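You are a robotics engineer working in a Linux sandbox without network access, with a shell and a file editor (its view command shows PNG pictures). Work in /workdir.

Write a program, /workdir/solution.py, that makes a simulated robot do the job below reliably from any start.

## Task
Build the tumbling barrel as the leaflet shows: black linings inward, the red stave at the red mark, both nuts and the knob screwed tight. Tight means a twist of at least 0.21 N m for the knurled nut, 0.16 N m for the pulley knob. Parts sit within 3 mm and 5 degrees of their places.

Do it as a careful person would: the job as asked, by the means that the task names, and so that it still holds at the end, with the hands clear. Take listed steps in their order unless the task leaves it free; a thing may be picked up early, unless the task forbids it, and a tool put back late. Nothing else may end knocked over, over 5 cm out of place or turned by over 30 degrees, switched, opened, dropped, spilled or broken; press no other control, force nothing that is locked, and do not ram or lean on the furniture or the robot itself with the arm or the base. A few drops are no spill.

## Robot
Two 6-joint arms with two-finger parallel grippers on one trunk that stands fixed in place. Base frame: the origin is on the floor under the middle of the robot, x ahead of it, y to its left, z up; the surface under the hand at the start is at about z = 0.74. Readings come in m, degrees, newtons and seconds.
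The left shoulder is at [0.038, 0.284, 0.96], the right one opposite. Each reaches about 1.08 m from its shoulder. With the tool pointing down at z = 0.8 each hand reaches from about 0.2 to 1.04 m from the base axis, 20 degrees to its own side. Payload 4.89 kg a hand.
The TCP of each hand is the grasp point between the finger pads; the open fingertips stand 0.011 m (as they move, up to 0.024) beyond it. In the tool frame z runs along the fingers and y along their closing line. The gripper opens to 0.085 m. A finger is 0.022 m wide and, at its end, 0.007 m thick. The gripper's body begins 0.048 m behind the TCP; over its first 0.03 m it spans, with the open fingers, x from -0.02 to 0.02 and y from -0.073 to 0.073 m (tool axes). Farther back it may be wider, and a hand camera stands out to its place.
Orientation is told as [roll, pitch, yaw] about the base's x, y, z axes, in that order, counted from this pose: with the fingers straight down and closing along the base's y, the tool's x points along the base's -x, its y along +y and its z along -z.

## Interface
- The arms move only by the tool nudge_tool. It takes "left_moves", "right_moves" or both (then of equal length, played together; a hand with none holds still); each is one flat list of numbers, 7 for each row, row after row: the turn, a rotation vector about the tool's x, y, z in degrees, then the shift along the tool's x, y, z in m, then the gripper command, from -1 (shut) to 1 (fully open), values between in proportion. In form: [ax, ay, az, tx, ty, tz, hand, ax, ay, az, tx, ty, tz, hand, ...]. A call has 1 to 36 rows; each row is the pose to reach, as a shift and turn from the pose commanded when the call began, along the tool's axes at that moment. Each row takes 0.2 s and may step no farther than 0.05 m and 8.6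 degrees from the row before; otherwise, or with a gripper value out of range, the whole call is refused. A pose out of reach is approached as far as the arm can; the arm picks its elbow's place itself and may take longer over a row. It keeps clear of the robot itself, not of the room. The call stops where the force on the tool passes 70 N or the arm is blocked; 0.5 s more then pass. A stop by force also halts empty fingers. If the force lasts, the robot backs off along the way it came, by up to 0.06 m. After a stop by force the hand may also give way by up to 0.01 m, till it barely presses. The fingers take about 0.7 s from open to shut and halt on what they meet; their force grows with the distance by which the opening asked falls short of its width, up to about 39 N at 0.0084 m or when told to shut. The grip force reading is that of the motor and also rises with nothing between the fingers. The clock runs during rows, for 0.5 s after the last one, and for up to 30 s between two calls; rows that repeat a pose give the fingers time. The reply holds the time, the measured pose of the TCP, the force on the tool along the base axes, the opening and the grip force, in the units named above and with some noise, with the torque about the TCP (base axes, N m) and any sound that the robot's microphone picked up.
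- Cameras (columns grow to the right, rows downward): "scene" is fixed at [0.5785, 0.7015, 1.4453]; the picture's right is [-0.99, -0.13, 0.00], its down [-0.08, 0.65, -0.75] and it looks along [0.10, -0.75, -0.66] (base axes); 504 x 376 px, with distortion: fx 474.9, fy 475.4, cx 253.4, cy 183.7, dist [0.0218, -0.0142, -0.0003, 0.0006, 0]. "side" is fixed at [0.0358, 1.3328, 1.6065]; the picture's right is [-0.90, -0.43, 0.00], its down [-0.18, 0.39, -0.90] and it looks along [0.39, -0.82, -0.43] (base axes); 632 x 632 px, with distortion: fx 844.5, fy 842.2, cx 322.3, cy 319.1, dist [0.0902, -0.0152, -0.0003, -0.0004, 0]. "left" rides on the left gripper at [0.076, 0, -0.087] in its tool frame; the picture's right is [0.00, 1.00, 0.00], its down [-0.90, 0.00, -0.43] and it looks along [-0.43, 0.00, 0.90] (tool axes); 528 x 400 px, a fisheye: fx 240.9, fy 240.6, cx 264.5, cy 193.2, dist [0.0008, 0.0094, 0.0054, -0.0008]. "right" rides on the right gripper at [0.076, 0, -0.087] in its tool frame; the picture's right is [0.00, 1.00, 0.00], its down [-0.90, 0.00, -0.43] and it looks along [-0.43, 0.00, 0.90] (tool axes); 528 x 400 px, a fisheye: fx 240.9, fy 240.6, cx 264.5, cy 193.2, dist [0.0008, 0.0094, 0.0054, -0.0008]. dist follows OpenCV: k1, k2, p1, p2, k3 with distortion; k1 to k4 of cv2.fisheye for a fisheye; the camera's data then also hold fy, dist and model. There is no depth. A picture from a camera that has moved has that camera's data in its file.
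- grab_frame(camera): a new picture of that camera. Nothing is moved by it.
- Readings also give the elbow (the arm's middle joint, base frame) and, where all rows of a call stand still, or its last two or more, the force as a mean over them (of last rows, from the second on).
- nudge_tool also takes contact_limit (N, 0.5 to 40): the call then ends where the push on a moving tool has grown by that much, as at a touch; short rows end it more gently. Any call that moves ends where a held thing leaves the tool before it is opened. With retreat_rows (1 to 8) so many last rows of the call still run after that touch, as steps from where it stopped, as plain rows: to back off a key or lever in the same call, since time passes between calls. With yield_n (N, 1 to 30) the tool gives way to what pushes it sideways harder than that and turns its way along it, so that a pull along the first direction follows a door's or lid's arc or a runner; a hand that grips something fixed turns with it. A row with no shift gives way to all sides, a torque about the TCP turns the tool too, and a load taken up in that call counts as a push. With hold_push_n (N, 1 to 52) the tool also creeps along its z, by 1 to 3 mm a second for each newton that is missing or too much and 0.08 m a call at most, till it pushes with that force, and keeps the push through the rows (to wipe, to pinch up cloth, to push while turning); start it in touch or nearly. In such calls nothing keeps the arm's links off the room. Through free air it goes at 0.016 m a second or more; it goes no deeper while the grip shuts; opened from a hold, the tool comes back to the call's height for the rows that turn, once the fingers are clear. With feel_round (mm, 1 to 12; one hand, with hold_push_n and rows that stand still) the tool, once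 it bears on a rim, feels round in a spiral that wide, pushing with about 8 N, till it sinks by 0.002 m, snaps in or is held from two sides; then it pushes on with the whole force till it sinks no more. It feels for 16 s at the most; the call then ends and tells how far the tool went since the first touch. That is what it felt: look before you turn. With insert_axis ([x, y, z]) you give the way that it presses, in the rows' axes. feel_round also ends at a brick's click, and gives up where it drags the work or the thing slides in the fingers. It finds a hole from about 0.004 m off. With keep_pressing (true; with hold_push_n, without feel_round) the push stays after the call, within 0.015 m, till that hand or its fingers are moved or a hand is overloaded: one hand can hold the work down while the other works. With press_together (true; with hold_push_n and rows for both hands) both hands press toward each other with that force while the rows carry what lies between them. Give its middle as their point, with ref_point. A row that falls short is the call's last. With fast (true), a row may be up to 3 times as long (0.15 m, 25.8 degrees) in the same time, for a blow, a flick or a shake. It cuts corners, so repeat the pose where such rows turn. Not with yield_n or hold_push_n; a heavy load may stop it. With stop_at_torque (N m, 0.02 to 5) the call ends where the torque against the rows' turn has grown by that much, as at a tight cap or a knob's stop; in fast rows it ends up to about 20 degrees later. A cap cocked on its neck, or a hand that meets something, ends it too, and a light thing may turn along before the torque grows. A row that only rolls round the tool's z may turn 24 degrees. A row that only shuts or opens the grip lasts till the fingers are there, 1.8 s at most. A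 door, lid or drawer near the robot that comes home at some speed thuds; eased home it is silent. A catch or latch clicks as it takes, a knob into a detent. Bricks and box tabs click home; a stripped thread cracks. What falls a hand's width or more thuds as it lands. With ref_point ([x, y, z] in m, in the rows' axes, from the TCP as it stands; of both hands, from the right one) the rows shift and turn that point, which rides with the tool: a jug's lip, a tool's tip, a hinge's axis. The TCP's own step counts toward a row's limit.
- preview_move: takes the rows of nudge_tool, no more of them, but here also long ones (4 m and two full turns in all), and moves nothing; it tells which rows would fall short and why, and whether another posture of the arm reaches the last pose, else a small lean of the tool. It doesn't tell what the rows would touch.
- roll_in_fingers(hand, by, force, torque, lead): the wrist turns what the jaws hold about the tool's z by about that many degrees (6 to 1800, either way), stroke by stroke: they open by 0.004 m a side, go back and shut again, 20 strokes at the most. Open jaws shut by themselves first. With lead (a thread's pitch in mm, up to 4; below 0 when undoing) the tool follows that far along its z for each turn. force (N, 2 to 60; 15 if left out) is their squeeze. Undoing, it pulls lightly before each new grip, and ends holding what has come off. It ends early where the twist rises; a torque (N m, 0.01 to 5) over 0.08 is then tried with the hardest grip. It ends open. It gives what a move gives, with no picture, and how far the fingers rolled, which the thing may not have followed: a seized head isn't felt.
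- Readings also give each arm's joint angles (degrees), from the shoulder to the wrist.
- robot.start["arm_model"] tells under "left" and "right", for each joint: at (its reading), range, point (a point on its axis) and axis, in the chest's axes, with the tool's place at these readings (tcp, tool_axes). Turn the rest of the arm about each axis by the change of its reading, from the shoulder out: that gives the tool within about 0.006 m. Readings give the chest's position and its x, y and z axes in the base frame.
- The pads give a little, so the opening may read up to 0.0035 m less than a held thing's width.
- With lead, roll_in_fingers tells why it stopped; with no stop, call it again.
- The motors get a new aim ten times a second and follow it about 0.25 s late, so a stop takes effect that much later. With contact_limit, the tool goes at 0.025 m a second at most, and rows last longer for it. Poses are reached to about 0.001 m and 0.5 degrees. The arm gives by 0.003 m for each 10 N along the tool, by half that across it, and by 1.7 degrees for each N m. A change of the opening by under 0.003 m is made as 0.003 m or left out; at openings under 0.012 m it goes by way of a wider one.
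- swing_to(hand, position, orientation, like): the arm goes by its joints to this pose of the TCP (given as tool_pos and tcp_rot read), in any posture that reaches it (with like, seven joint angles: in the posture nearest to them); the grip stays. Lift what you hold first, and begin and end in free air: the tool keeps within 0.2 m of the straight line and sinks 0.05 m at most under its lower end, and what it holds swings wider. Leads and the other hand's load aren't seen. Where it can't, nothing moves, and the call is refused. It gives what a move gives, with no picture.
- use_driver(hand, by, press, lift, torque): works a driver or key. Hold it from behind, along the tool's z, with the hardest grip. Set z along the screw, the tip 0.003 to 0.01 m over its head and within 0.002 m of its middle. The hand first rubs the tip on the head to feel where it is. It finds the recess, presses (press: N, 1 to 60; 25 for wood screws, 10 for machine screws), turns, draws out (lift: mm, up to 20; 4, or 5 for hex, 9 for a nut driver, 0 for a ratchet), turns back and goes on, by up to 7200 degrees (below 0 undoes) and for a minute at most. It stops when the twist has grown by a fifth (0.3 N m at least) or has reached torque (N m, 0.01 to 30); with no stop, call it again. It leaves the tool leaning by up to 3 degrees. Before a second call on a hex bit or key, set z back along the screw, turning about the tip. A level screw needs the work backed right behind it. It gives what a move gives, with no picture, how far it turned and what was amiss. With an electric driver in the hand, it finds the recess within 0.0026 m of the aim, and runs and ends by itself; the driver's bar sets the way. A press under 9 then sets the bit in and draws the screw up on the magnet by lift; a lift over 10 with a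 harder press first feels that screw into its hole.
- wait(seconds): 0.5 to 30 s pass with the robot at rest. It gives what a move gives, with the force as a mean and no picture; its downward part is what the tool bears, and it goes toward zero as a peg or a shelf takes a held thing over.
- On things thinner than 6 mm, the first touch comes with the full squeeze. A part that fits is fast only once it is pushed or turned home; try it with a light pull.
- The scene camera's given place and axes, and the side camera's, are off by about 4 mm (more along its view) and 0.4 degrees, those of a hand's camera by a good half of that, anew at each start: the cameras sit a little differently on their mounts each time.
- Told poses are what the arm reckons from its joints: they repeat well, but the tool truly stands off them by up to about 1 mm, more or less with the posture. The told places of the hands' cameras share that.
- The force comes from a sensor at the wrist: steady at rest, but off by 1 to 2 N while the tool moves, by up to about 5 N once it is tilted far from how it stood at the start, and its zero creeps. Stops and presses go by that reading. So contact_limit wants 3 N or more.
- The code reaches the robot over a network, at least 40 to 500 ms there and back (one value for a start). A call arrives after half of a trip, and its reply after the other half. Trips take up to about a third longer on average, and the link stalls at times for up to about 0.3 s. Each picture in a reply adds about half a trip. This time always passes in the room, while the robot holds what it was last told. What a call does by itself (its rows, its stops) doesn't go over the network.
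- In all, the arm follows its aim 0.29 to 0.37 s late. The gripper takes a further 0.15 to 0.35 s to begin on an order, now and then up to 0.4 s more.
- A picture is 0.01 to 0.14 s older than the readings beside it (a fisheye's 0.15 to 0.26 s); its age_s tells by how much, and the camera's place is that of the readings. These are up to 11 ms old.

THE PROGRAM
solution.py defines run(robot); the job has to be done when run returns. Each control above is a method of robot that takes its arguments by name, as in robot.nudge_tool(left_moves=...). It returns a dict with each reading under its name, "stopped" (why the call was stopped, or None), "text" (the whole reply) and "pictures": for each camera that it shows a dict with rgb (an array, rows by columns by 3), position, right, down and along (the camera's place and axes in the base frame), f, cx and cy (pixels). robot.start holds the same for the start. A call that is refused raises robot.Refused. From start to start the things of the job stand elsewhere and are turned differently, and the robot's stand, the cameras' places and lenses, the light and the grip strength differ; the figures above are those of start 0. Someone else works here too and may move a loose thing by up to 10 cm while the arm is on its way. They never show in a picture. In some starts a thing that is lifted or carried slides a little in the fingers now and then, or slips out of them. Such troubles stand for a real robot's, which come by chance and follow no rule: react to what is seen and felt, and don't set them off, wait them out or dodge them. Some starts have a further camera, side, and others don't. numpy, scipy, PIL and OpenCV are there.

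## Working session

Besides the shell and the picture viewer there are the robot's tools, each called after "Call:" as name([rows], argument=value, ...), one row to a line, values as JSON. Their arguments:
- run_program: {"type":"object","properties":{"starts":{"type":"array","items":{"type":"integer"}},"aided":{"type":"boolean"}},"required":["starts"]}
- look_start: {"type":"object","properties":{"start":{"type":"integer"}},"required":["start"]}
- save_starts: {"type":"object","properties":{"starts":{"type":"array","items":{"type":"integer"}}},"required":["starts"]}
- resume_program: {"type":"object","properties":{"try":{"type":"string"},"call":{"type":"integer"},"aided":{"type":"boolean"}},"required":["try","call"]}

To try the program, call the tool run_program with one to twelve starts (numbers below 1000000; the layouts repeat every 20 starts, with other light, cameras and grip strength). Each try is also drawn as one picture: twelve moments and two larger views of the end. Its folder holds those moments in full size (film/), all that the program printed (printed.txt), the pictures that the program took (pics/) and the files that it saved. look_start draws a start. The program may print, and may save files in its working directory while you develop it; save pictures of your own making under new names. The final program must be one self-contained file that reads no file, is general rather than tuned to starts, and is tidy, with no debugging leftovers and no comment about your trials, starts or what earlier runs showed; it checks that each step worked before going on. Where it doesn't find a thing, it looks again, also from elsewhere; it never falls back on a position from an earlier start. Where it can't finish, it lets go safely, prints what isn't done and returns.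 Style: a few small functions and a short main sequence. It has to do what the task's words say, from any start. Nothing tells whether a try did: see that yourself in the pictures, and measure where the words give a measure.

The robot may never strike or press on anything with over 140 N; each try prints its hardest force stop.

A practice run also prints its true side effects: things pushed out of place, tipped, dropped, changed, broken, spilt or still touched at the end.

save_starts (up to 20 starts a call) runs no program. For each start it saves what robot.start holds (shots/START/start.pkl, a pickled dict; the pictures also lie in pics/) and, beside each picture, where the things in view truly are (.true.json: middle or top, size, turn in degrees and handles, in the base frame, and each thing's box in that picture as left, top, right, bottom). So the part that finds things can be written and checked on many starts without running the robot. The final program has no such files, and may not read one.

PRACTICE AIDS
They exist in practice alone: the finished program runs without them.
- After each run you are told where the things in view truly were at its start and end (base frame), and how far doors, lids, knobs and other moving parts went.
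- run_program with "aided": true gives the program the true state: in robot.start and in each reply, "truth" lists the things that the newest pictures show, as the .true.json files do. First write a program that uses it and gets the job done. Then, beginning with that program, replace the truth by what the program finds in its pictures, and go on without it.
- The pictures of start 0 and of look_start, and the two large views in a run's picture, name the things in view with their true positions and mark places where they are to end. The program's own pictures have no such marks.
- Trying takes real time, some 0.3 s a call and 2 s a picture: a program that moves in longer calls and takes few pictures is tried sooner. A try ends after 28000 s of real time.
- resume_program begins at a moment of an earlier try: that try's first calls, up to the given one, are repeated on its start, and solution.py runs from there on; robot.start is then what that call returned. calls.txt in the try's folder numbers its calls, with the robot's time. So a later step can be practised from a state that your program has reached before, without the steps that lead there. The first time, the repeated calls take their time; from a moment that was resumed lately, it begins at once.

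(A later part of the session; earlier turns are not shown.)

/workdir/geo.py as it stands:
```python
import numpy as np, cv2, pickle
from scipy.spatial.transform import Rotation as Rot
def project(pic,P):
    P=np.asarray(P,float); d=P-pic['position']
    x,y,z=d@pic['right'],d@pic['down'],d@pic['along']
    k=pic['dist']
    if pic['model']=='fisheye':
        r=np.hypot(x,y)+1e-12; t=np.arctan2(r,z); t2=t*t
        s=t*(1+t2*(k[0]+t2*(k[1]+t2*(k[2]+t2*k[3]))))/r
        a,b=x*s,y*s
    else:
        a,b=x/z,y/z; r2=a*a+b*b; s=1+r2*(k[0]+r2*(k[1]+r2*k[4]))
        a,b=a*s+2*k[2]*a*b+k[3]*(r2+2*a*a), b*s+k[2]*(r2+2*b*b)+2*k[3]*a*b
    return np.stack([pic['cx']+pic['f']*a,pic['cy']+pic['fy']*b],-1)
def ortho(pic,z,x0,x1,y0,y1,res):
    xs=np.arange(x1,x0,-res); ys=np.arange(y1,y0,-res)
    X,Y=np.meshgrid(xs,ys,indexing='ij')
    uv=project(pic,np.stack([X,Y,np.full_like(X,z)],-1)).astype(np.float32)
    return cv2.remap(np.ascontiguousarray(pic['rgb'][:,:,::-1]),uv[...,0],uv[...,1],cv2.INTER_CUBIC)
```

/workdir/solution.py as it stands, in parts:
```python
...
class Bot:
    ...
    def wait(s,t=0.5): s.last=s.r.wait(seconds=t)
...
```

Call:
run_program(starts=[0], aided=true)

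```text
start 0: the program ran to its end; ended at 191 s after 123 calls; force stops 0; side effects: none; picture: runs/004_start0/film.png
truly, at the start (base frame, m): barrel foot middle [0.779, -0.047, 0.824], turned -89.0 degrees; barrel stave middle [0.669, 0.235, 0.806], turned 103.0 degrees; barrel stave middle [0.717, 0.246, 0.806], turned 103.0 degrees; barrel stave middle [0.766, 0.258, 0.806], turned 103.0 degrees; barrel stave middle [0.815, 0.269, 0.806], turned 103.0 degrees; red hatch stave middle [0.686, 0.157, 0.806], turned 103.0 degrees; barrel stave middle [0.735, 0.168, 0.806], turned 103.0 degrees; barrel stave middle [0.784, 0.18, 0.806], turned 103.0 degrees; barrel stave middle [0.833, 0.191, 0.806], turned 103.0 degrees; lifter bar middle [0.688, 0.307, 0.8], turned -77.0 degrees; lifter bar middle [0.766, 0.324, 0.8], turned -77.0 degrees; barrel top plate middle [0.841, -0.343, 0.776], turned -87.0 degrees; nylon spacer middle [0.591, 0.014, 0.744], turned 117.0 degrees; nylon spacer middle [0.688, -0.197, 0.744], turned 82.0 degrees; belt pulley middle [0.597, -0.475, 0.748], turned -9.0 degrees; knurled nut middle [0.695, -0.352, 0.746], turned -25.0 degrees
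truly, at the end (base frame, m): barrel foot middle [0.779, -0.047, 0.824], turned -89.0 degrees; barrel stave middle [0.669, 0.235, 0.806], turned 103.0 degrees; barrel stave middle [0.717, 0.246, 0.806], turned 103.0 degrees; barrel stave middle [0.766, 0.258, 0.806], turned 103.0 degrees; barrel stave middle [0.815, 0.269, 0.806], turned 103.0 degrees; red hatch stave middle [0.68, 0.157, 0.806], turned 103.0 degrees; barrel stave middle [0.735, 0.168, 0.806], turned 103.0 degrees; barrel stave middle [0.784, 0.18, 0.806], turned 103.0 degrees; barrel stave middle [0.833, 0.191, 0.806], turned 103.0 degrees; lifter bar middle [0.688, 0.307, 0.8], turned -77.0 degrees; lifter bar middle [0.766, 0.324, 0.8], turned -77.0 degrees; barrel top plate middle [0.84, -0.343, 0.776], turned -87.0 degrees; nylon spacer middle [0.591, 0.014, 0.744], turned 117.0 degrees; nylon spacer middle [0.688, -0.197, 0.744], turned 82.0 degrees; belt pulley middle [0.597, -0.475, 0.748], turned -9.0 degrees; knurled nut middle [0.695, -0.352, 0.746], turned -25.0 degrees
 -25.1] [0.6858, 0.1808, 0.8749] [-3.3, 20.7, 173.8] F [4.6, 2.8, 17.4] T [0.3, 0.17, 0.07] w 0.0865 1.0 
 l t 104.6 err [ 105.3 -193.1   13.3] [0.8113, 0.1139, 0.9133] [20.1, 2.2, -95.3] F [0.9, 0.2, -0.3] T [-0.02, 0.09, -0.03] w 0.0851 0.0 
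 r t 112.8 err [-0.6 -0.8  0.7] [0.7784, -0.0478, 0.9607] [0.0, 0.0, 0.0] F [-0.3, 1.2, 0.9] T [-0.17, -0.07, 0.02] w 0.0851 0.0 
 r t 118.5 err [-0.7  0.3 -0.3] [0.7783, -0.0467, 0.9597] [0.1, 0.0, 89.9] F [-0.3, 0.2, 0.6] T [-0.05, -0.05, 0.02] w 0.0851 0.0 
 r t 125.7 err [-0.8  0.4 -0.3] [0.7782, -0.0466, 0.9597] [-0.1, -0.1, -90.1] F [-0.4, 0.8, 0.5] T [-0.15, -0.04, 0.02] w 0.0851 0.1 
 r t 129.4 err [-0.1  0.1  0.4] [0.8001, -0.0681, 0.9304] [-0.2, 0.0, -45.1] F [-0.5, 1.0, 0.7] T [-0.16, -0.08, 0.04] w 0.0851 0.1 
 r t 134.3 err [ 0.1  0.5 -0.1] [0.8003, -0.0253, 0.9299] [-0.2, 0.1, 44.7] F [0.1, 0.2, 0.4] T [-0.05, 0.01, 0.03] w 0.0851 0.1 
 r t 138.6 err [-0.2  0.   0.1] [0.8408, -0.343, 0.9001] [-0.2, -0.2, 0.0] F [-0.2, 1.2, 0.4] T [-0.18, -0.01, 0.02] w 0.0851 0.1 
 r t 143.5 err [-0.2  0.1  0.2] [0.8408, -0.3429, 0.9002] [-0.1, -0.2, 89.9] F [-0.2, 0.9, 0.4] T [-0.15, -0.02, 0.03] w 0.0851 0.0 
 r t 150.6 err [-0.2  0.1  0.2] [0.8408, -0.3429, 0.9002] [0.1, -0.1, -90.0] F [0.0, 1.1, 0.0] T [-0.17, 0.01, 0.02] w 0.0851 0.1 
 r t 155.5 err [-0.6  0.3  0.1] [0.8804, -0.3427, 0.8401] [0.0, 0.0, 0.0] F [-0.8, 0.1, 0.6] T [-0.03, -0.11, 0.04] w 0.0851 0.0 
 r t 158.4 err [-0.3  0.4  0.1] [0.8207, -0.3426, 0.8401] [0.0, 0.0, 0.0] F [0.4, 0.5, 0.2] T [-0.08, 0.05, 0.02] w 0.0851 0.0 
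move r t 165.4 err [-0.1  0.1  0.4] [0.8409, -0.3429, 0.7854] [0.0, 0.0, 0.0] F [-0.5, 1.4, -0.1] T [-0.4, -0.06, 0.03] w 0.0297 38.9 
 r t 166.7 err [-0.1  0.1  0.5] [0.8409, -0.3429, 0.7855] [0.0, 0.0, 0.0] F [-1.2, 1.2, 1.2] T [0.15, -0.09, 0.12] w 0.0297 39.5 
move r t 169.3 err [-0.1  0.1 -0.9] [0.8409, -0.3429, 1.0491] [0.0, 0.1, 0.0] F [-0.1, 0.8, -4.6] T [-0.13, -0.01, 0.04] w 0.0297 38.6 
 r t 170.6 err [-0.1  0.2 -0.4] [0.8409, -0.3428, 1.0496] [0.0, 0.0, 0.0] F [0.0, 0.6, -4.2] T [-0.1, -0.01, 0.03] w 0.0297 39.2 
move r t 173.6 err [-0.3 -0.5  0.1] [0.6197, -0.1505, 1.0801] [59.8, 0.1, 0.0] F [-2.1, -1.0, -5.4] T [0.11, -0.21, -0.18] w 0.0297 38.5 
 r t 174.8 err [-0.4 -0.3  0.1] [0.6196, -0.1503, 1.0801] [59.8, 0.1, 0.0] F [-1.7, -1.5, -5.7] T [0.17, -0.19, -0.14] w 0.0297 39.1 
move l t 177.7 err [-20.2 186.6 -57.7] [0.5998, 0.2666, 0.9423] [-25.6, 6.7, -107.4] F [-0.2, -1.1, 0.3] T [0.15, -0.01, -0.05] w 0.0851 0.0
```

```bash
cd /workdir; head -36 runs/004_start0/printed.txt | cut -c1-170
```

```text
move l t 5.3 err [0.4 0.6 1.1] [0.7794, -0.0464, 0.9611] [0.0, 0.0, 0.0] F [0.0, -0.2, 0.5] T [0.05, 0.0, -0.01] w 0.0851 0.1 
 l t 6.5 err [0.4 0.6 1.1] [0.7794, -0.0464, 0.9611] [0.0, 0.0, 0.0] F [-0.1, 0.2, 0.1] T [-0.01, 0.0, -0.01] w 0.0851 0.0 
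 l t 7.8 err [0.4 0.6 1.1] [0.7794, -0.0464, 0.9611] [0.0, 0.0, 0.0] F [0.3, -0.1, 0.5] T [0.04, 0.06, 0.0] w 0.0851 0.0 
 l t 9.0 err [0.4 0.6 1.1] [0.7794, -0.0464, 0.9611] [0.0, 0.0, 0.0] F [0.2, -0.2, 0.1] T [0.06, 0.04, -0.01] w 0.0851 0.0 
move l t 10.9 err [ 0.1 -0.2  0.2] [0.7794, -0.0472, 0.9602] [0.0, 0.0, 0.0] F [0.0, 0.1, 0.5] T [0.0, 0.02, -0.02] w 0.0851 0.0 
 l t 12.2 err [ 0.1 -0.2  0.2] [0.7794, -0.0472, 0.9602] [0.0, 0.0, 0.0] F [0.2, -0.1, 0.3] T [0.03, 0.04, -0.01] w 0.0851 0.0 
move l t 13.2 err [-0.2 -0.2  0.2] [0.7794, -0.0472, 0.9602] [0.0, 0.0, 0.0] F [0.1, -0.3, 0.0] T [0.05, 0.04, -0.01] w 0.0851 0.1 
 l t 14.5 err [-0.2 -0.2  0.2] [0.7794, -0.0472, 0.9602] [0.0, 0.0, 0.0] F [-0.1, -0.1, 0.1] T [0.02, 0.0, 0.0] w 0.0851 0.0 
move l t 15.5 err [-0.5 -0.2  0.2] [0.7794, -0.0472, 0.9602] [0.0, 0.0, 0.0] F [-0.2, -0.3, 0.4] T [0.05, -0.02, 0.0] w 0.0851 0.1 
 l t 16.8 err [-0.5 -0.2  0.2] [0.7794, -0.0472, 0.9602] [0.0, 0.0, 0.0] F [-0.1, -0.3, 0.1] T [0.05, 0.0, -0.01] w 0.0851 0.1 
move l t 17.9 err [ 0.4 -0.2  0.2] [0.7806, -0.0472, 0.9602] [0.0, 0.0, 0.0] F [0.0, -0.4, -0.1] T [0.08, 0.02, 0.0] w 0.0851 0.1 
 l t 19.1 err [ 0.4 -0.2  0.3] [0.7806, -0.0472, 0.9603] [0.0, 0.0, 0.0] F [0.1, -0.3, -0.1] T [0.05, 0.03, 0.0] w 0.0851 0.0 
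 l t 21.4 err [ 0.4 -0.3  0.1] [0.7794, -0.0473, 0.9601] [0.0, 0.0, 0.0] F [0.1, 0.2, -0.2] T [-0.01, 0.03, 0.0] w 0.0851 0.0 
 l t 26.4 err [ 0.2 -0.4  0.4] [0.7792, -0.0474, 0.9604] [0.1, 0.0, 89.9] F [0.1, -0.4, -0.4] T [0.06, 0.02, -0.03] w 0.0851 0.0 
 l t 33.6 err [-0.4  0.1  0.6] [0.7786, -0.0469, 0.9606] [-0.1, -0.1, -90.0] F [-0.1, -0.5, 0.3] T [0.08, 0.01, -0.01] w 0.0851 0.1 
 l t 37.3 err [0.1 0.  0.1] [0.8003, -0.0682, 0.9301] [-0.1, 0.1, -45.0] F [-0.1, 0.1, 0.4] T [-0.01, 0.01, 0.0] w 0.0851 0.0 
 l t 42.2 err [0.2 0.1 0.4] [0.8004, -0.0257, 0.9304] [0.0, 0.2, 45.1] F [0.2, -0.5, 0.4] T [0.08, 0.04, -0.02] w 0.0851 0.0 
 l t 45.9 err [-0.5  0.2  0.3] [0.8285, -0.0468, 0.9303] [-0.2, -0.1, 0.0] F [-0.4, -0.1, 0.2] T [0.03, -0.06, -0.01] w 0.0851 0.1 
 l t 49.4 err [0.  0.2 0.2] [0.729, -0.0468, 1.0002] [-0.2, -0.1, 0.0] F [0.2, -0.5, -0.1] T [0.13, 0.04, 0.0] w 0.0851 0.1 
 l t 55.5 err [-0.2  0.   0. ] [0.7558, -0.0277, 0.93] [0.0, 0.1, 140.0] F [0.0, -0.3, 0.9] T [0.06, -0.01, 0.01] w 0.0851 0.2 
 l t 62.6 err [-62.2   0.2  -2.1] [0.7929, -0.0468, 0.961] [-0.2, 4.6, 0.1] F [-0.1, -0.8, -0.2] T [0.15, 0.0, -0.04] w 0.0851 0.1 
 l t 66.2 err [-57.1   0.1 -28.2] [0.7219, -0.123, 0.9349] [24.9, -20.3, -0.1] F [0.2, 1.3, -0.6] T [-0.12, -0.07, -0.04] w 0.0851 0.0 
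 l t 70.2 err [-57.6   0.3 -29.4] [0.7214, 0.0294, 0.9337] [-25.0, -20.4, 0.1] F [2.1, -0.9, 1.1] T [0.18, 0.3, -0.1] w 0.0851 0.0 
 l t 74.0 err [-45.4   0.1 -63.8] [0.6304, -0.0469, 0.8836] [0.0, -55.1, 0.1] F [3.4, 1.6, 1.0] T [-0.17, 0.31, -0.2] w 0.0851 0.0 
 l t 79.9 err [-44.7  -0.1 -31.6] [0.7213, 0.2169, 0.8984] [0.0, -20.4, 0.1] F [0.7, 0.2, -0.2] T [-0.02, 0.04, -0.06] w 0.0851 0.0 
 l t 84.8 err [-44.9  -0.2 -31.5] [0.7211, 0.2168, 0.8985] [-20.3, 0.0, 90.0] F [0.7, 0.6, 0.0] T [-0.08, 0.08, -0.03] w 0.0851 0.1 
 l t 91.9 err [-44.8   0.  -31.6] [0.7212, 0.217, 0.8984] [20.4, 0.1, -89.8] F [1.2, 0.3, 0.0] T [-0.01, 0.13, -0.03] w 0.0851 0.0 
 l t 97.0 err [  0.1  24.6 -24.8] [0.6861, 0.1816, 0.8752] [-3.0, 20.6, 173.9] F [5.3, 2.2, 18.2] T [0.38, 0.21, 0.12] w 0.0865 0.9 
 l t 99.7 err [ -0.2  23.8 -25.1] [0.6858, 0.1808, 0.8749] [-3.3, 20.7, 173.8] F [4.6, 2.8, 17.4] T [0.3, 0.17, 0.07] w 0.0865 1.0 
 l t 104.6 err [ 105.3 -193.1   13.3] [0.8113, 0.1139, 0.9133] [20.1, 2.2, -95.3] F [0.9, 0.2, -0.3] T [-0.02, 0.09, -0.03] w 0.0851 0.0 
 r t 112.8 err [-0.6 -0.8  0.7] [0.7784, -0.0478, 0.9607] [0.0, 0.0, 0.0] F [-0.3, 1.2, 0.9] T [-0.17, -0.07, 0.02] w 0.0851 0.0 
 r t 118.5 err [-0.7  0.3 -0.3] [0.7783, -0.0467, 0.9597] [0.1, 0.0, 89.9] F [-0.3, 0.2, 0.6] T [-0.05, -0.05, 0.02] w 0.0851 0.0 
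 r t 125.7 err [-0.8  0.4 -0.3] [0.7782, -0.0466, 0.9597] [-0.1, -0.1, -90.1] F [-0.4, 0.8, 0.5] T [-0.15, -0.04, 0.02] w 0.0851 0.1 
 r t 129.4 err [-0.1  0.1  0.4] [0.8001, -0.0681, 0.9304] [-0.2, 0.0, -45.1] F [-0.5, 1.0, 0.7] T [-0.16, -0.08, 0.04] w 0.0851 0.1 
 r t 134.3 err [ 0.1  0.5 -0.1] [0.8003, -0.0253, 0.9299] [-0.2, 0.1, 44.7] F [0.1, 0.2, 0.4] T [-0.05, 0.01, 0.03] w 0.0851 0.1 
 r t 138.6 err [-0.2  0.   0.1] [0.8408, -0.343, 0.9001] [-0.2, -0.2, 0.0] F [-0.2, 1.2, 0.4] T [-0.18, -0.01, 0.02] w 0.0851 0.1 
```

```bash
cd /workdir; cat > mont.py <<'E'
import sys,pickle,cv2,numpy as np
def load(f):
    if f.endswith('.png'): return cv2.imread(f)
    p=pickle.load(open(f,'rb'))
    return np.ascontiguousarray(p['rgb'][:,:,::-1])
def mont(ims,cols,out):
    h=max(i.shape[0] for i in ims); w=max(i.shape[1] for i in ims)
    ims=[np.pad(i,((0,h-i.shape[0]),(0,w-i.shape[1]),(0,0))) for i in ims]
    while len(ims)%cols: ims.append(np.zeros_like(ims[0]))
    cv2.imwrite(out,np.vstack([np.hstack(ims[i:i+cols]) for i in range(0,len(ims),cols)]))
if __name__=='__main__':
    d=sys.argv[1]; cols=int(sys.argv[2]); sc=float(sys.argv[3]); crop=None; names=sys.argv[4:]
    if ',' in names[0]: crop=list(map(int,names[0].split(','))); names=names[1:]
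    ims=[]
    for n in names:
        im=load(f'{d}/{n}' if '.' in n else f'{d}/{n}.pkl')
        if crop: im=im[crop[1]:crop[3],crop[0]:crop[2]]
        im=cv2.resize(im,None,fx=sc,fy=sc,interpolation=cv2.INTER_CUBIC if sc>1 else cv2.INTER_AREA)
        cv2.putText(im,n,(3,14),0,0.5,(0,255,255),1); ims.append(im)
    mont(ims,cols,'/workdir/v/a.png')
E
python3 mont.py runs/004_start0 3 1 hub0 hub1 hub3 under0 under1 plate4
```

```text
(no output)
```

View /workdir/v/a.png

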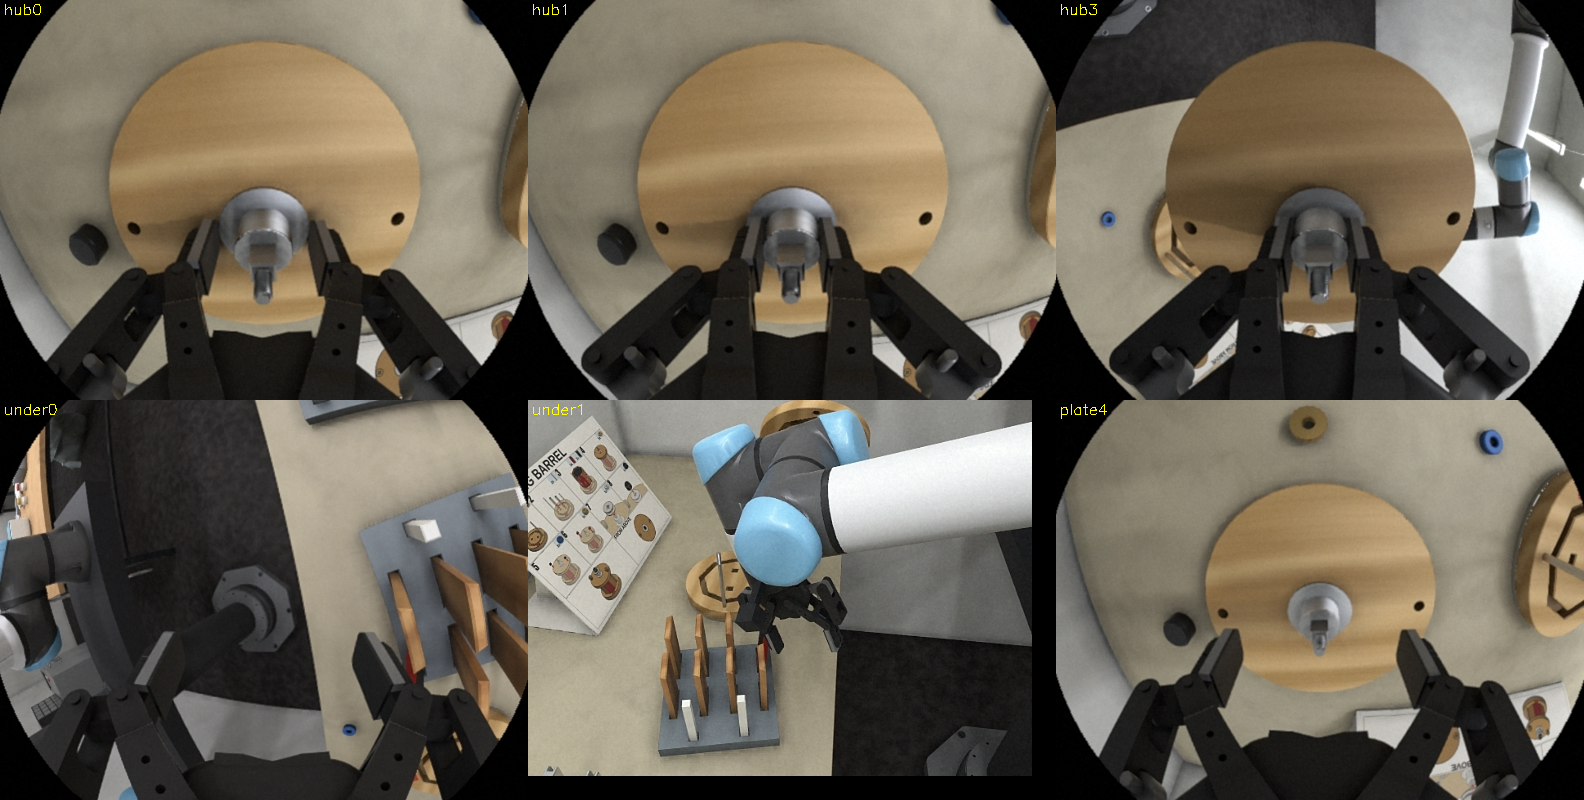

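```bash
cd /workdir; python3 - <<'E'
import pickle, numpy as np, cv2
from geo import *
from mont import mont
F=np.array([0.779,-0.047])
ims=[]
for n in ['footL0','footL1','footL4','footL5']:
    p=pickle.load(open(f'runs/004_start0/{n}.pkl','rb'))
    im=ortho(p,0.766,F[0]-.11,F[0]+.11,F[1]-.11,F[1]+.11,0.0003)
    ims.append(im)
    R=p['tool'][1]; print(np.round(R.T@(p['position']-p['tool'][0]),4),np.round(R.T@p['right'],4),np.round(R.T@p['along'],4))
mont(ims,2,'v/a.png')
E
```

```text
[ 0.0764 -0.0003 -0.0865] [1.e-04 1.e+00 8.e-04] [-4.291e-01 -7.000e-04  9.032e-01]
[ 0.076   0.0005 -0.0867] [-3.0e-04  1.0e+00 -1.5e-03] [-0.4306  0.0012  0.9026]
[ 0.0764  0.0007 -0.0864] [-2.e-04  1.e+00 -1.e-04] [-0.4298  0.      0.9029]
[ 0.0762 -0.0001 -0.0866] [3.e-04 1.e+00 5.e-04] [-4.287e-01 -3.000e-04  9.035e-01]
```

View /workdir/v/a.png

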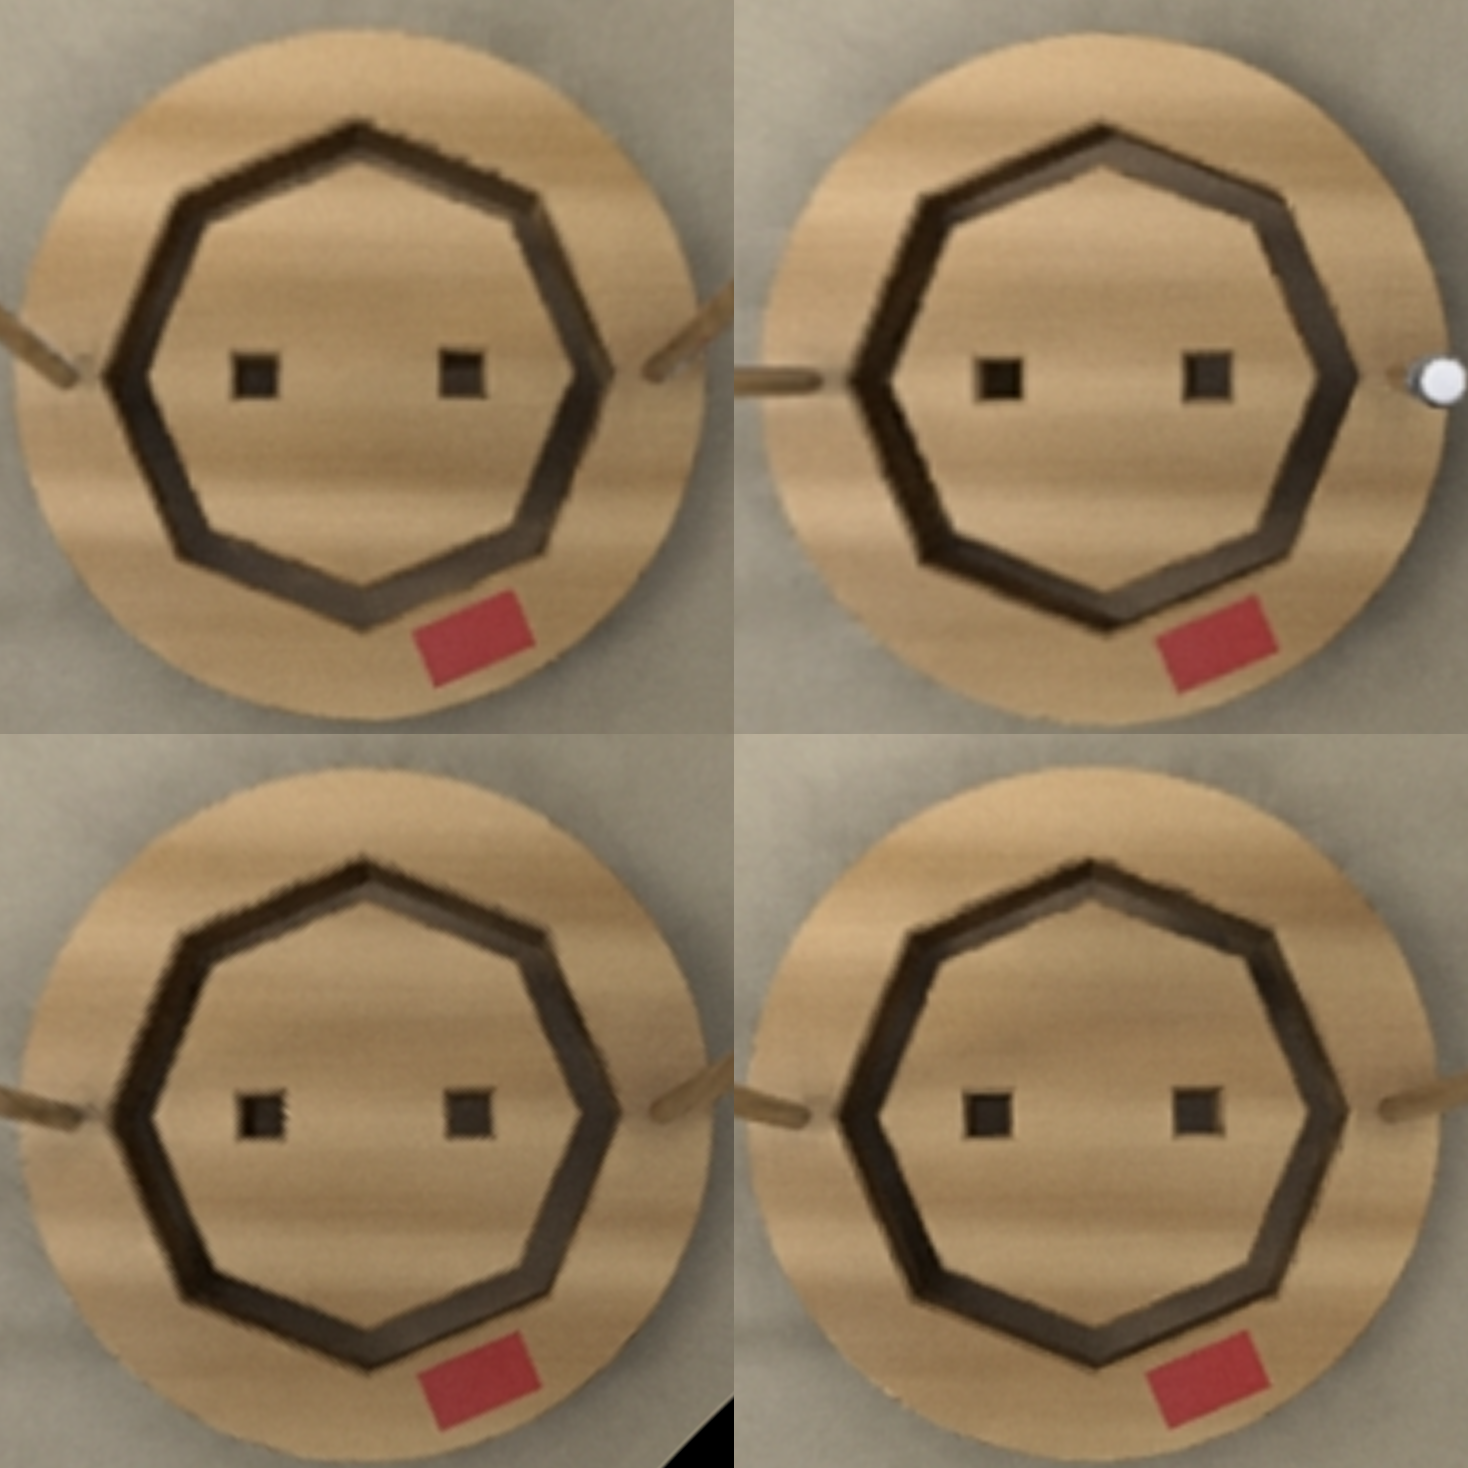

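```bash
cd /workdir; python3 - <<'E'
import pickle, numpy as np
np.set_printoptions(suppress=True,precision=2,linewidth=150)
for n in [f'footL{i}' for i in range(12)]+[f'footR{i}' for i in range(5)]+[f'plate{i}' for i in range(5)]:
    p=pickle.load(open(f'runs/004_start0/{n}.pkl','rb'))
    t,R=p['tool']; C=np.stack([p['right'],p['down'],p['along']],1)
    C0=np.array([[0,1,0],[-.9032,0,-.4293],[-.4293,0,.9032]]).T
    Rt=C@C0.T
    print(n,R.T@(p['position']-t)*1000,(p['position']-t-Rt@np.array([.076,0,-.087]))*1000,p['reading']['left_tcp_rot' if 'L' in n else 'right_tcp_rot'],p['age_s'])
E
```

```text
footL0 [ 76.4  -0.3 -86.5] [-0.42 -0.37 -0.51] [0.0, 0.0, 0.0] 0.232
footL1 [ 76.     0.52 -86.7 ] [-0.62  0.13 -0.2 ] [0.1, 0.0, 89.9] 0.217
footL2 [ 75.45  -0.35 -86.63] [-0.51 -0.67 -0.26] [-0.1, -0.1, -90.0] 0.23
footL3 [ 76.02  -0.79 -86.87] [-0.53 -0.62 -0.06] [-0.1, 0.1, -45.0] 0.222
footL4 [ 76.39   0.7  -86.43] [-0.73  0.25 -0.52] [0.0, 0.2, 45.1] 0.22
footL5 [ 76.25  -0.1  -86.63] [-0.3  -0.13 -0.42] [-0.2, -0.1, 0.0] 0.221
footL6 [ 76.35  -0.2  -86.73] [-0.41 -0.24 -0.32] [-0.2, -0.1, 0.0] 0.24
footL7 [ 75.41   0.55 -86.67] [-0.98  0.05 -0.15] [0.0, 0.1, 140.0] 0.236
footL8 [ 76.16  -0.18 -86.17] [-0.15 -0.18 -0.76] [-0.2, 4.6, 0.1] 0.222
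footL9 [ 76.63  -0.23 -87.08] [-0.57 -0.2  -0.23] [24.9, -20.3, -0.1] 0.214
footL10 [ 76.23  -0.3  -87.18] [-0.31 -0.15  0.16] [-25.0, -20.4, 0.1] 0.227
footL11 [ 76.63  -0.1  -87.13] [-0.47 -0.04 -0.39] [0.0, -55.1, 0.1] 0.219
footR0 [ 75.2  -0.8 -86.8] [ 0.82 -0.82 -0.19] [0.0, 0.0, 0.0] 0.171
footR1 [ 76.5   -0.68 -86.7 ] [ 0.56 -0.39 -0.2 ] [0.1, 0.0, 89.9] 0.187
footR2 [ 75.05   0.72 -86.73] [ 0.7  -1.06 -0.17] [-0.1, -0.1, -90.1] 0.19
footR3 [ 74.88  -0.22 -86.8 ] [ 0.67 -0.93 -0.19] [-0.2, 0.0, -45.1] 0.178
footR4 [ 75.95  -0.84 -86.87] [ 0.62 -0.47 -0.08] [-0.2, 0.1, 44.7] 0.167
plate0 [ 74.9   -1.   -86.86] [ 1.05 -1.07 -0.19] [-0.2, -0.2, 0.0] 0.176
plate1 [ 76.9   -0.69 -86.97] [ 0.54 -0.93 -0.06] [-0.1, -0.2, 89.9] 0.165
plate2 [ 74.75   0.55 -86.93] [ 0.37 -1.39  0.05] [0.1, -0.1, -90.0] 0.171
plate3 [ 74.8  -0.6 -86.7] [ 1.16 -0.62 -0.34] [0.0, 0.0, 0.0] 0.17
plate4 [ 74.9  -0.9 -86.5] [ 1.06 -0.86 -0.53] [0.0, 0.0, 0.0] 0.173
```

```bash
cd /workdir; cat > fitdev.py <<'E'
import numpy as np, cv2, pickle
from scipy.ndimage import map_coordinates, gaussian_filter1d
from scipy.optimize import least_squares
from scipy.spatial.transform import Rotation as Rot
from geo import project
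np.set_printoptions(suppress=True,precision=3,linewidth=170)
C0=np.array([[0,1,0],[-.9032,0,-.4293],[-.4293,0,.9032]]).T
def cam(p,he,mode='tool'):
    C=np.stack([p['right'],p['down'],p['along']],1); u,_,vt=np.linalg.svd(C); C=u@vt
    Rt=C@C0.T
    if mode=='tool2': Rt=p['tool'][1]
    pos=p['position'] if mode=='cam' else p['tool'][0]+Rt@np.array([.076,0,-.087])
    C=Rt@Rot.from_rotvec(he[3:]).as_matrix()@C0
    return dict(p,position=pos+Rt@he[:3],right=C[:,0],down=C[:,1],along=C[:,2])
def poly(V,z,n,inset=0.15):
    V=np.array(V,float); P=[];T=[]
    for a,b in zip(V,np.roll(V,-1,0)):
        s=np.linspace(inset,1-inset,n)[:,None]; P.append(a+(b-a)*s); T.append(np.tile((b-a)/np.linalg.norm(b-a),(n,1)))
    P=np.vstack(P);T=np.vstack(T)
    return np.c_[P,np.full(len(P),z)],np.c_[T,np.zeros(len(P))]
def circ(c,r,z,n):
    a=np.arange(n)*2*np.pi/n
    return np.c_[c[0]+r*np.cos(a),c[1]+r*np.sin(a),np.full(n,z)],np.c_[-np.sin(a),np.cos(a),np.zeros(n)]
def place(P,x,y,a,vec=False):
    c,s=np.cos(a),np.sin(a)
    Q=P@np.array([[c,s,0],[-s,c,0],[0,0,1]])
    return Q if vec else Q+[x,y,0]
def search(c,img,P,T,sign,reach):
    uv=project(c,P); t=project(c,P+1e-4*T)-uv; t/=np.linalg.norm(t,axis=1)[:,None]
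    n=np.c_[-t[:,1],t[:,0]]   # outward for ccw outlines seen from above
    o=np.arange(-reach-2,reach+2.01,0.25)
    prof=0
    for k in (-1,0,1):
        q=uv[:,None]+o[None,:,None]*n[:,None]+k*t[:,None]
        prof=prof+map_coordinates(img,[q[...,1],q[...,0]],order=1,mode='nearest')/3
    g=gaussian_filter1d(prof,2.4,axis=1,order=1)*4
    g=g*sign[:,None] if sign is not None else np.abs(g)
    g=g[:,7:-7]; o=o[7:-7]
    i=np.argmax(g[:,1:-1],1)+1; r=np.arange(len(i))
    a,b,d=g[r,i-1],g[r,i],g[r,i+1]
    off=o[i]+0.25*np.clip(0.5*(a-d)/(a-2*b+d-1e-9),-1,1)
    return uv+off[:,None]*n,n,b
E
cat > f1.py <<'E'
from fitdev import *
def model(g):
    z,ai,ao,sx,sh,mr,mw,ml=g
    a=np.arange(8)*np.pi/4; O=np.c_[np.cos(a),np.sin(a)]/np.cos(np.pi/8)
    sq=np.array([[1,1],[-1,1],[-1,-1],[1,-1]])
    m=-np.radians(67.5); Rm=np.array([[np.cos(m),np.sin(m)],[-np.sin(m),np.cos(m)]])
    parts=[(poly(O*ai,z,8),-1,0),(poly(O*ao,z,8),1,0),(poly(sq*sh+[sx,0],z,3,.3),1,0),(poly(sq*sh-[sx,0],z,3,.3),1,0),(poly((sq*[mw,ml]+[mr,0])@Rm,z,4,.25),1,1),(circ((0,0),.1,z,64),-1,2)]
    return np.vstack([p[0][0] for p in parts]),np.vstack([p[0][1] for p in parts]),np.concatenate([[p[1]]*len(p[0][0]) for p in parts]),np.concatenate([[p[2]]*len(p[0][0]) for p in parts])
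import sys
for names in ([f'footL{i}' for i in range(12)],[f'footL{i}' for i in range(8)],[f'footR{i}' for i in range(5)]):
  V=[pickle.load(open(f'runs/004_start0/{n}.pkl','rb')) for n in names]
  for mode in ['tool','tool2','cam']:
    x=np.r_[0.779,-0.047,np.radians(-89),np.zeros(6),0.772,0.056,0.067,0.03,0.007,0.082,0.0085,0.015]
    for reach in (5,3,2,1.5):
        P,T,S,K=model(x[9:]); obs=[]
        for p in V:
            c=cam(p,x[3:9],mode); im=p['rgb'].astype(float); ch=[im[...,0],im[...,1],im[...,0]-im[...,2]]
            out=np.zeros((len(P),5))
            for k in range(3):
                m=K==k; q,n,b=search(c,ch[k],place(P[m],*x[:3]),place(T[m],*x[:3],True),S[m],reach); out[m]=np.c_[q,n,b]
            if 1:
                d=place(P,*x[:3])-c['position']; near=(np.einsum('ij,ij->i',d,np.cross(place(T,*x[:3],True),[0,0,1]))<0)&(K==2); out[near,4]=0
            obs.append(out)
        def res(x):
            W=place(model(x[9:])[0],*x[:3])
            return np.concatenate([np.einsum('ij,ij->i',project(cam(p,x[3:9],mode),W)-o[:,:2],o[:,2:4])*(o[:,4]>6) for p,o in zip(V,obs)]+[x[3:6]/0.003,x[6:9]/0.006])
        r=least_squares(res,x,loss='cauchy',f_scale=0.3,x_scale=0.001); x=r.x
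    f=r.fun[:-6]; 
    print(mode,'pose',x[:2]*1000,np.degrees(x[2]).round(2),'he',x[3:6]*1000,np.degrees(x[6:9]),'geo',x[9:]*1000,'mad',np.median(np.abs(f[f!=0])).round(3),(f!=0).mean().round(2))
E
python3 f1.py
```

```text
tool pose [778.55  -46.741] -89.21 he [-3.658 -2.404  7.372] [-0.033 -0.061  0.042] geo [769.021  57.105  68.737  29.952   6.467  83.273   8.991  15.994] mad 0.187 0.96
tool2 pose [778.822 -46.687] -89.23 he [-4.058 -2.393  7.415] [-0.02  -0.031  0.043] geo [768.931  57.1    68.737  29.97    6.46   83.322   8.998  15.997] mad 0.178 0.96
cam pose [777.811 -46.968] -89.14 he [-3.015 -2.667  7.572] [-0.066 -0.112 -0.026] geo [768.578  57.099  68.73   29.972   6.456  83.326   8.99   15.973] mad 0.181 0.96
tool pose [778.585 -46.738] -89.19 he [-3.417 -2.489 -0.083] [-0.047 -0.113  0.016] geo [776.592  57.052  68.735  29.947   6.534  83.4     8.991  15.988] mad 0.169 0.98
tool2 pose [778.854 -46.68 ] -89.22 he [-3.844 -2.533 -0.152] [-0.048 -0.074  0.034] geo [776.599  57.045  68.738  29.962   6.518  83.417   8.993  15.983] mad 0.166 0.99
cam pose [777.836 -46.972] -89.13 he [-2.875 -2.653  0.038] [-0.06  -0.145 -0.05 ] geo [776.198  57.055  68.739  29.981   6.513  83.433   8.992  15.981] mad 0.168 0.98
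tool pose [778.509 -46.836] -89.28 he [ 1.907  0.171 -0.158] [-0.004 -0.067  0.004] geo [766.276  57.015  68.851  30.262   6.553  83.34    8.937  15.915] mad 0.184 0.99
tool2 pose [778.698 -46.814] -89.34 he [ 1.881  0.146 -0.03 ] [-0.006 -0.111  0.002] geo [766.198  57.023  68.84   30.249   6.526  83.342   8.935  15.921] mad 0.18 0.99
cam pose [779.047 -47.587] -89.26 he [ 1.964  0.048 -0.057] [-0.015 -0.022 -0.018] geo [765.969  57.019  68.84   30.199   6.527  83.368   8.935  15.925] mad 0.184 0.99
```

```bash
cd /workdir; cat > dev/p1_core.py <<'E'
"""Builds the tumbling barrel: lifter bars, staves, top plate, spacers, nuts, pulley and knob.

Lengths are in metres and angles in degrees. A tool pose is [x, y, z, lean_x, lean_y, yaw]:
the tool points down, is turned by yaw and is then leant about the base's x and y.
"""
import cv2
import numpy as np
from scipy import ndimage
from scipy.optimize import least_squares
from scipy.spatial.transform import Rotation

TABLE = 0.74
TOOL_DOWN = np.diag([-1.0, 1.0, -1.0])
CAMERA_PLACE = np.array([0.076, 0.0, -0.087])
CAMERA_AXES = np.array([[0, -0.9032, -0.4293], [1, 0, 0], [0, -0.4293, 0.9032]])
UP = np.array([0, 0, 1.0, 0, 0, 0])


class Trouble(Exception):
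    """A step did not work."""


# ---------------------------------------------------------------- geometry

def turn(vector):
    return Rotation.from_rotvec(vector, degrees=True).as_matrix()


def wrap(angle, period=360):
    return (angle + period / 2) % period - period / 2


def heading(angle):
    return np.array([np.cos(np.radians(angle)), np.sin(np.radians(angle))])


def bearing(vector):
    return np.degrees(np.arctan2(vector[1], vector[0]))


def pose_at(xy, z, yaw=0.0, lean=(0.0, 0.0)):
    return np.array([xy[0], xy[1], z, lean[0], lean[1], yaw], float)


def spin(pose):
    """The rotation of a thing that stands at this pose."""
    return turn([pose[3], pose[4], 0]) @ turn([0, 0, pose[5]])


def tool_axes(pose):
    return spin(pose) @ TOOL_DOWN


def pose_of(position, rotation, near_yaw=0.0):
    """The pose with this place and spin."""
    lean = np.cross([0, 0, 1], rotation[:, 2])
    lean *= np.degrees(np.arctan2(np.linalg.norm(lean), rotation[2, 2])) / (np.linalg.norm(lean) + 1e-12)
    yaw = bearing((turn(lean).T @ rotation)[:, 0])
    return np.array([*position, lean[0], lean[1], near_yaw + wrap(yaw - near_yaw)])


def to_world(pose, points):
    return np.asarray(points) @ spin(pose).T + pose[:3]


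# ---------------------------------------------------------------- arms

class Arm:
    """One arm with its gripper and camera."""

    def __init__(self, robot, side):
        self.robot, self.side = robot, side
        self.base = np.add(robot.start["arm_model"][side]["point"][0], robot.start["chest position"])
        self.inward = 1 if side == "right" else -1
        self.opening = 0.085
        self.camera_error = np.zeros(6)
        self.pose = np.zeros(6)
        self.note(robot.start)

    def note(self, reply):
        self.reply = reply
        rotation = Rotation.from_euler("xyz", reply[self.side + "_tcp_rot"], degrees=True).as_matrix()
        joints = reply[self.side + "_joint angles"]
        self.pose = pose_of(reply[self.side + "_tool_pos"], rotation, self.inward * (joints[0] - joints[6]))
        self.force = np.array(reply[self.side + "_ft_force"])
        self.torque = np.array(reply[self.side + "_torque"])
        self.width = reply[self.side + "_grip_width"]
        return reply

    def links(self, pose):
        """Elbow and the three wrist joints at a pose, and the wrist's roll; None if it is out of reach."""
        along = tool_axes(pose)[:, 2]
        hand = pose[:3] - 0.242 * along
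        out = hand - self.base
        swing = bearing(out) - self.inward * np.degrees(np.arcsin(min(1, 0.134 / np.hypot(*out[:2]))))
        ahead, left = np.append(heading(swing), 0), np.append(heading(swing + 90), 0)
        link = np.cross(along, left)
        middle = hand - 0.1 * link / np.linalg.norm(link)
        wrist = middle - 0.127 * self.inward * left
        span = np.array([(wrist - self.base) @ ahead, wrist[2] - self.base[2]])
        reach = np.linalg.norm(span)
        if not 0.2 < reach < 0.811 or abs(pose[5] - swing) > 168:
            return None
        rise = bearing(span) + np.degrees(np.arccos((0.425 ** 2 + reach ** 2 - 0.392 ** 2) / (0.85 * reach)))
        elbow = self.base + 0.425 * (heading(rise)[0] * ahead + heading(rise)[1] * UP[:3])
        return np.array([elbow, wrist, middle, hand])

    def play(self, poses, **options):
        """One call with a row for each pose."""
        axes, grip = tool_axes(self.pose), 2 * self.opening / 0.085 - 1
        rows = [[*Rotation.from_matrix(axes.T @ tool_axes(p)).as_rotvec(degrees=True),
                 *(axes.T @ (p[:3] - self.pose[:3])), grip] for p in poses]
        return self.note(self.robot.nudge_tool(**{self.side + "_moves": np.ravel(rows).tolist()}, **options))

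    def rows_to(self, *poses, step=0.04):
        rows, last = [], self.pose
        for pose in poses:
            change = pose - last
            count = int(np.ceil(max(np.linalg.norm(change[:3]) / step, np.linalg.norm(change[3:]) / 8, 1e-6)))
            rows += [last + change * (i + 1) / count for i in range(count)]
            last = pose
        return rows

    def go(self, *poses, step=0.04):
        """Moves through free air by way of these poses."""
        if any(self.links(p) is None for p in poses):
            raise Trouble(f"the {self.side} arm cannot reach {np.round(poses[-1], 3)}")
        rows = self.rows_to(*poses, step=step)
        for part in np.array_split(rows, int(np.ceil(len(rows) / 34))):
            reply = self.play(part)
            if reply["stopped"]:
                raise Trouble(reply["stopped"])

    def grip(self, opening):
        self.opening = float(np.clip(opening, 0, 0.085))
        self.shift([0, 0, 0])
        return self.width

    def shift(self, *shifts, **options):
        """Rows of shifts in base axes that keep the commanded orientation."""
        return self.play([self.pose + np.append(s, [0, 0, 0]) for s in shifts], **options)

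    def rest(self, seconds=0.5):
        return self.note(self.robot.wait(seconds=seconds))
E
cat > dev/dbg.py <<'E'


# ---- development only
import pickle, time
np.set_printoptions(suppress=True,precision=4,linewidth=170)
def truth(robot):
    T=robot.start['truth']
    T=T['things'] if isinstance(T,dict) else T
    return lambda n,k=0: [(np.array(t['centre']),t['yaw']) for t in T if t['name']==n][k]
def show(a,tag='',want=None):
    e='' if want is None else f'err {np.round((a.pose-want)[:3]*1000,1)} {np.round((a.pose-want)[3:],2)}'
    print(tag,a.side[0],a.reply['t'],np.round(a.pose[:3]*1000,1),np.round(a.pose[3:],1),e,'F',a.force,'T',a.torque,'w',a.width,a.reply['stopped'] or '')
def snap(a,name,cam=None):
    cam=cam or a.side
    p=a.robot.grab_frame(camera=cam)['pictures'][cam]
    p['tool']=(a.pose[:3],tool_axes(a.pose)); p['pose']=a.pose; p['width']=a.width
    pickle.dump(p,open(name+'.pkl','wb'))
E
cat > dev/e2.py <<'E'
def run(robot):
    L,R=Arm(robot,'left'),Arm(robot,'right'); c=truth(robot)
    F=c('barrel foot')[0]; S,sy=c('red hatch stave')
    R.go(pose_at([0.45,-0.35],1.05))
    rng=np.random.default_rng(0)
    for i in range(5):
        p=pose_at(F[:2]+rng.uniform(-.07,.07,2),0.95,rng.uniform(-90,90))
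        L.go(p+0.008*UP); show(L,'far',p+0.008*UP)
        L.play([p+0.004*UP]); show(L,' near',p+0.004*UP)
        L.play([p]); show(L,' near',p)
    print(L.links(L.pose)[0],L.reply['left_elbow'])
    for k,(z,yaw,off) in enumerate([(0.96,0,0),(0.93,80,0.03),(0.93,-80,0.03)]):
        L.go(pose_at(F[:2]+off*heading(yaw),z,yaw)); L.rest(); snap(L,f'footL{k}')
    n=heading(sy-90); t=heading(sy)
    C=S[:2]+0.075*n+0.04*t
    for k,(p,z,yaw) in enumerate([(C+0.05*n,0.98,sy-90),(C,0.93,sy),(C,0.93,sy-180),(S[:2],0.91,sy),(S[:2],0.91,sy-180),(S[:2]+0.076*t,0.91,sy),(S[:2]+0.04*n,0.91,sy-90),(S[:2]+0.15*t+0.03*n,0.9,sy-90)]):
        L.go(pose_at(p,z,yaw)); L.rest(); snap(L,f'rack{k}')
    S2=c('barrel stave',0)[0]
    p=pose_at(S2,0.868,sy-180)
    L.opening=0.034
    L.go(p+0.05*UP); L.go(p+0.004*UP); L.play([p]); show(L,'at',p); snap(L,'g0')
    L.grip(0); show(L,'shut',p); snap(L,'g1')
    L.go(p+0.14*UP); L.rest(); show(L,'up'); snap(L,'g2')
    L.go(pose_at([0.6,0.05],1.0,0)); L.rest(); snap(L,'g3')
    for k,(q) in enumerate([pose_at([0.6,-0.07],0.95,90,(70,0)),pose_at([0.62,-0.06],0.87,90,(60,0))]):
        R.go(pose_at([0.55,-0.2],1.05,90),q); R.rest(); snap(R,f'side{k}'); show(R)
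        R.go(pose_at([0.55,-0.2],1.05,90))
    L.go(pose_at([0.6,0.05],1.0,90)); L.rest();  show(L)
    R.go(pose_at([0.6,-0.08],0.92,90,(70,0))); R.rest(); snap(R,'side2'); R.go(pose_at([0.55,-0.2],1.05,90))
    L.go(pose_at([0.6,0.05],1.0,0,(-80,0))); L.rest(); show(L)
    R.go(pose_at([0.6,-0.13],1.0,90,(70,0))); R.rest(); snap(R,'side3'); R.go(pose_at([0.55,-0.25],1.05,90))
E
cat dev/p1_core.py dev/dbg.py dev/e2.py > solution.py
```

```text
(no output)
```

Call:
run_program(starts=[0], aided=true)

```text
start 0: the program crashed; ended at 2 s after 1 calls; force stops 0; side effects: none; picture: runs/005_start0/film.png
truly, at the start (base frame, m): barrel foot middle [0.779, -0.047, 0.824], turned -89.0 degrees; barrel stave middle [0.669, 0.235, 0.806], turned 103.0 degrees; barrel stave middle [0.717, 0.246, 0.806], turned 103.0 degrees; barrel stave middle [0.766, 0.258, 0.806], turned 103.0 degrees; barrel stave middle [0.815, 0.269, 0.806], turned 103.0 degrees; red hatch stave middle [0.686, 0.157, 0.806], turned 103.0 degrees; barrel stave middle [0.735, 0.168, 0.806], turned 103.0 degrees; barrel stave middle [0.784, 0.18, 0.806], turned 103.0 degrees; barrel stave middle [0.833, 0.191, 0.806], turned 103.0 degrees; lifter bar middle [0.688, 0.307, 0.8], turned -77.0 degrees; lifter bar middle [0.766, 0.324, 0.8], turned -77.0 degrees; barrel top plate middle [0.841, -0.343, 0.776], turned -87.0 degrees; nylon spacer middle [0.591, 0.014, 0.744], turned 117.0 degrees; nylon spacer middle [0.688, -0.197, 0.744], turned 82.0 degrees; belt pulley middle [0.597, -0.475, 0.748], turned -9.0 degrees; knurled nut middle [0.695, -0.352, 0.746], turned -25.0 degrees
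truly, at the end (base frame, m): barrel foot middle [0.779, -0.047, 0.824], turned -89.0 degrees; barrel stave middle [0.669, 0.235, 0.806], turned 103.0 degrees; barrel stave middle [0.717, 0.246, 0.806], turned 103.0 degrees; barrel stave middle [0.766, 0.258, 0.806], turned 103.0 degrees; barrel stave middle [0.815, 0.269, 0.806], turned 103.0 degrees; red hatch stave middle [0.686, 0.157, 0.806], turned 103.0 degrees; barrel stave middle [0.735, 0.168, 0.806], turned 103.0 degrees; barrel stave middle [0.784, 0.18, 0.806], turned 103.0 degrees; barrel stave middle [0.833, 0.191, 0.806], turned 103.0 degrees; lifter bar middle [0.688, 0.307, 0.8], turned -77.0 degrees; lifter bar middle [0.766, 0.324, 0.8], turned -77.0 degrees; barrel top plate middle [0.841, -0.343, 0.776], turned -87.0 degrees; nylon spacer middle [0.591, 0.014, 0.744], turned 117.0 degrees; nylon spacer middle [0.688, -0.197, 0.744], turned 82.0 degrees; belt pulley middle [0.597, -0.475, 0.748], turned -9.0 degrees; knurled nut middle [0.695, -0.352, 0.746], turned -25.0 degrees
Traceback (most recent call last):
  File "solution.py", line 169, in run
    L.go(p+0.008*UP); show(L,'far',p+0.008*UP)
    ~~~~^^^^^^^^^^^^
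  File "solution.py", line 127, in go
    raise Trouble(f"the {self.side} arm cannot reach {np.round(poses[-1], 3)}")
<run_path>.Trouble: the left arm cannot reach [  0.798  -0.079   0.958   0.      0.    -82.625]
```

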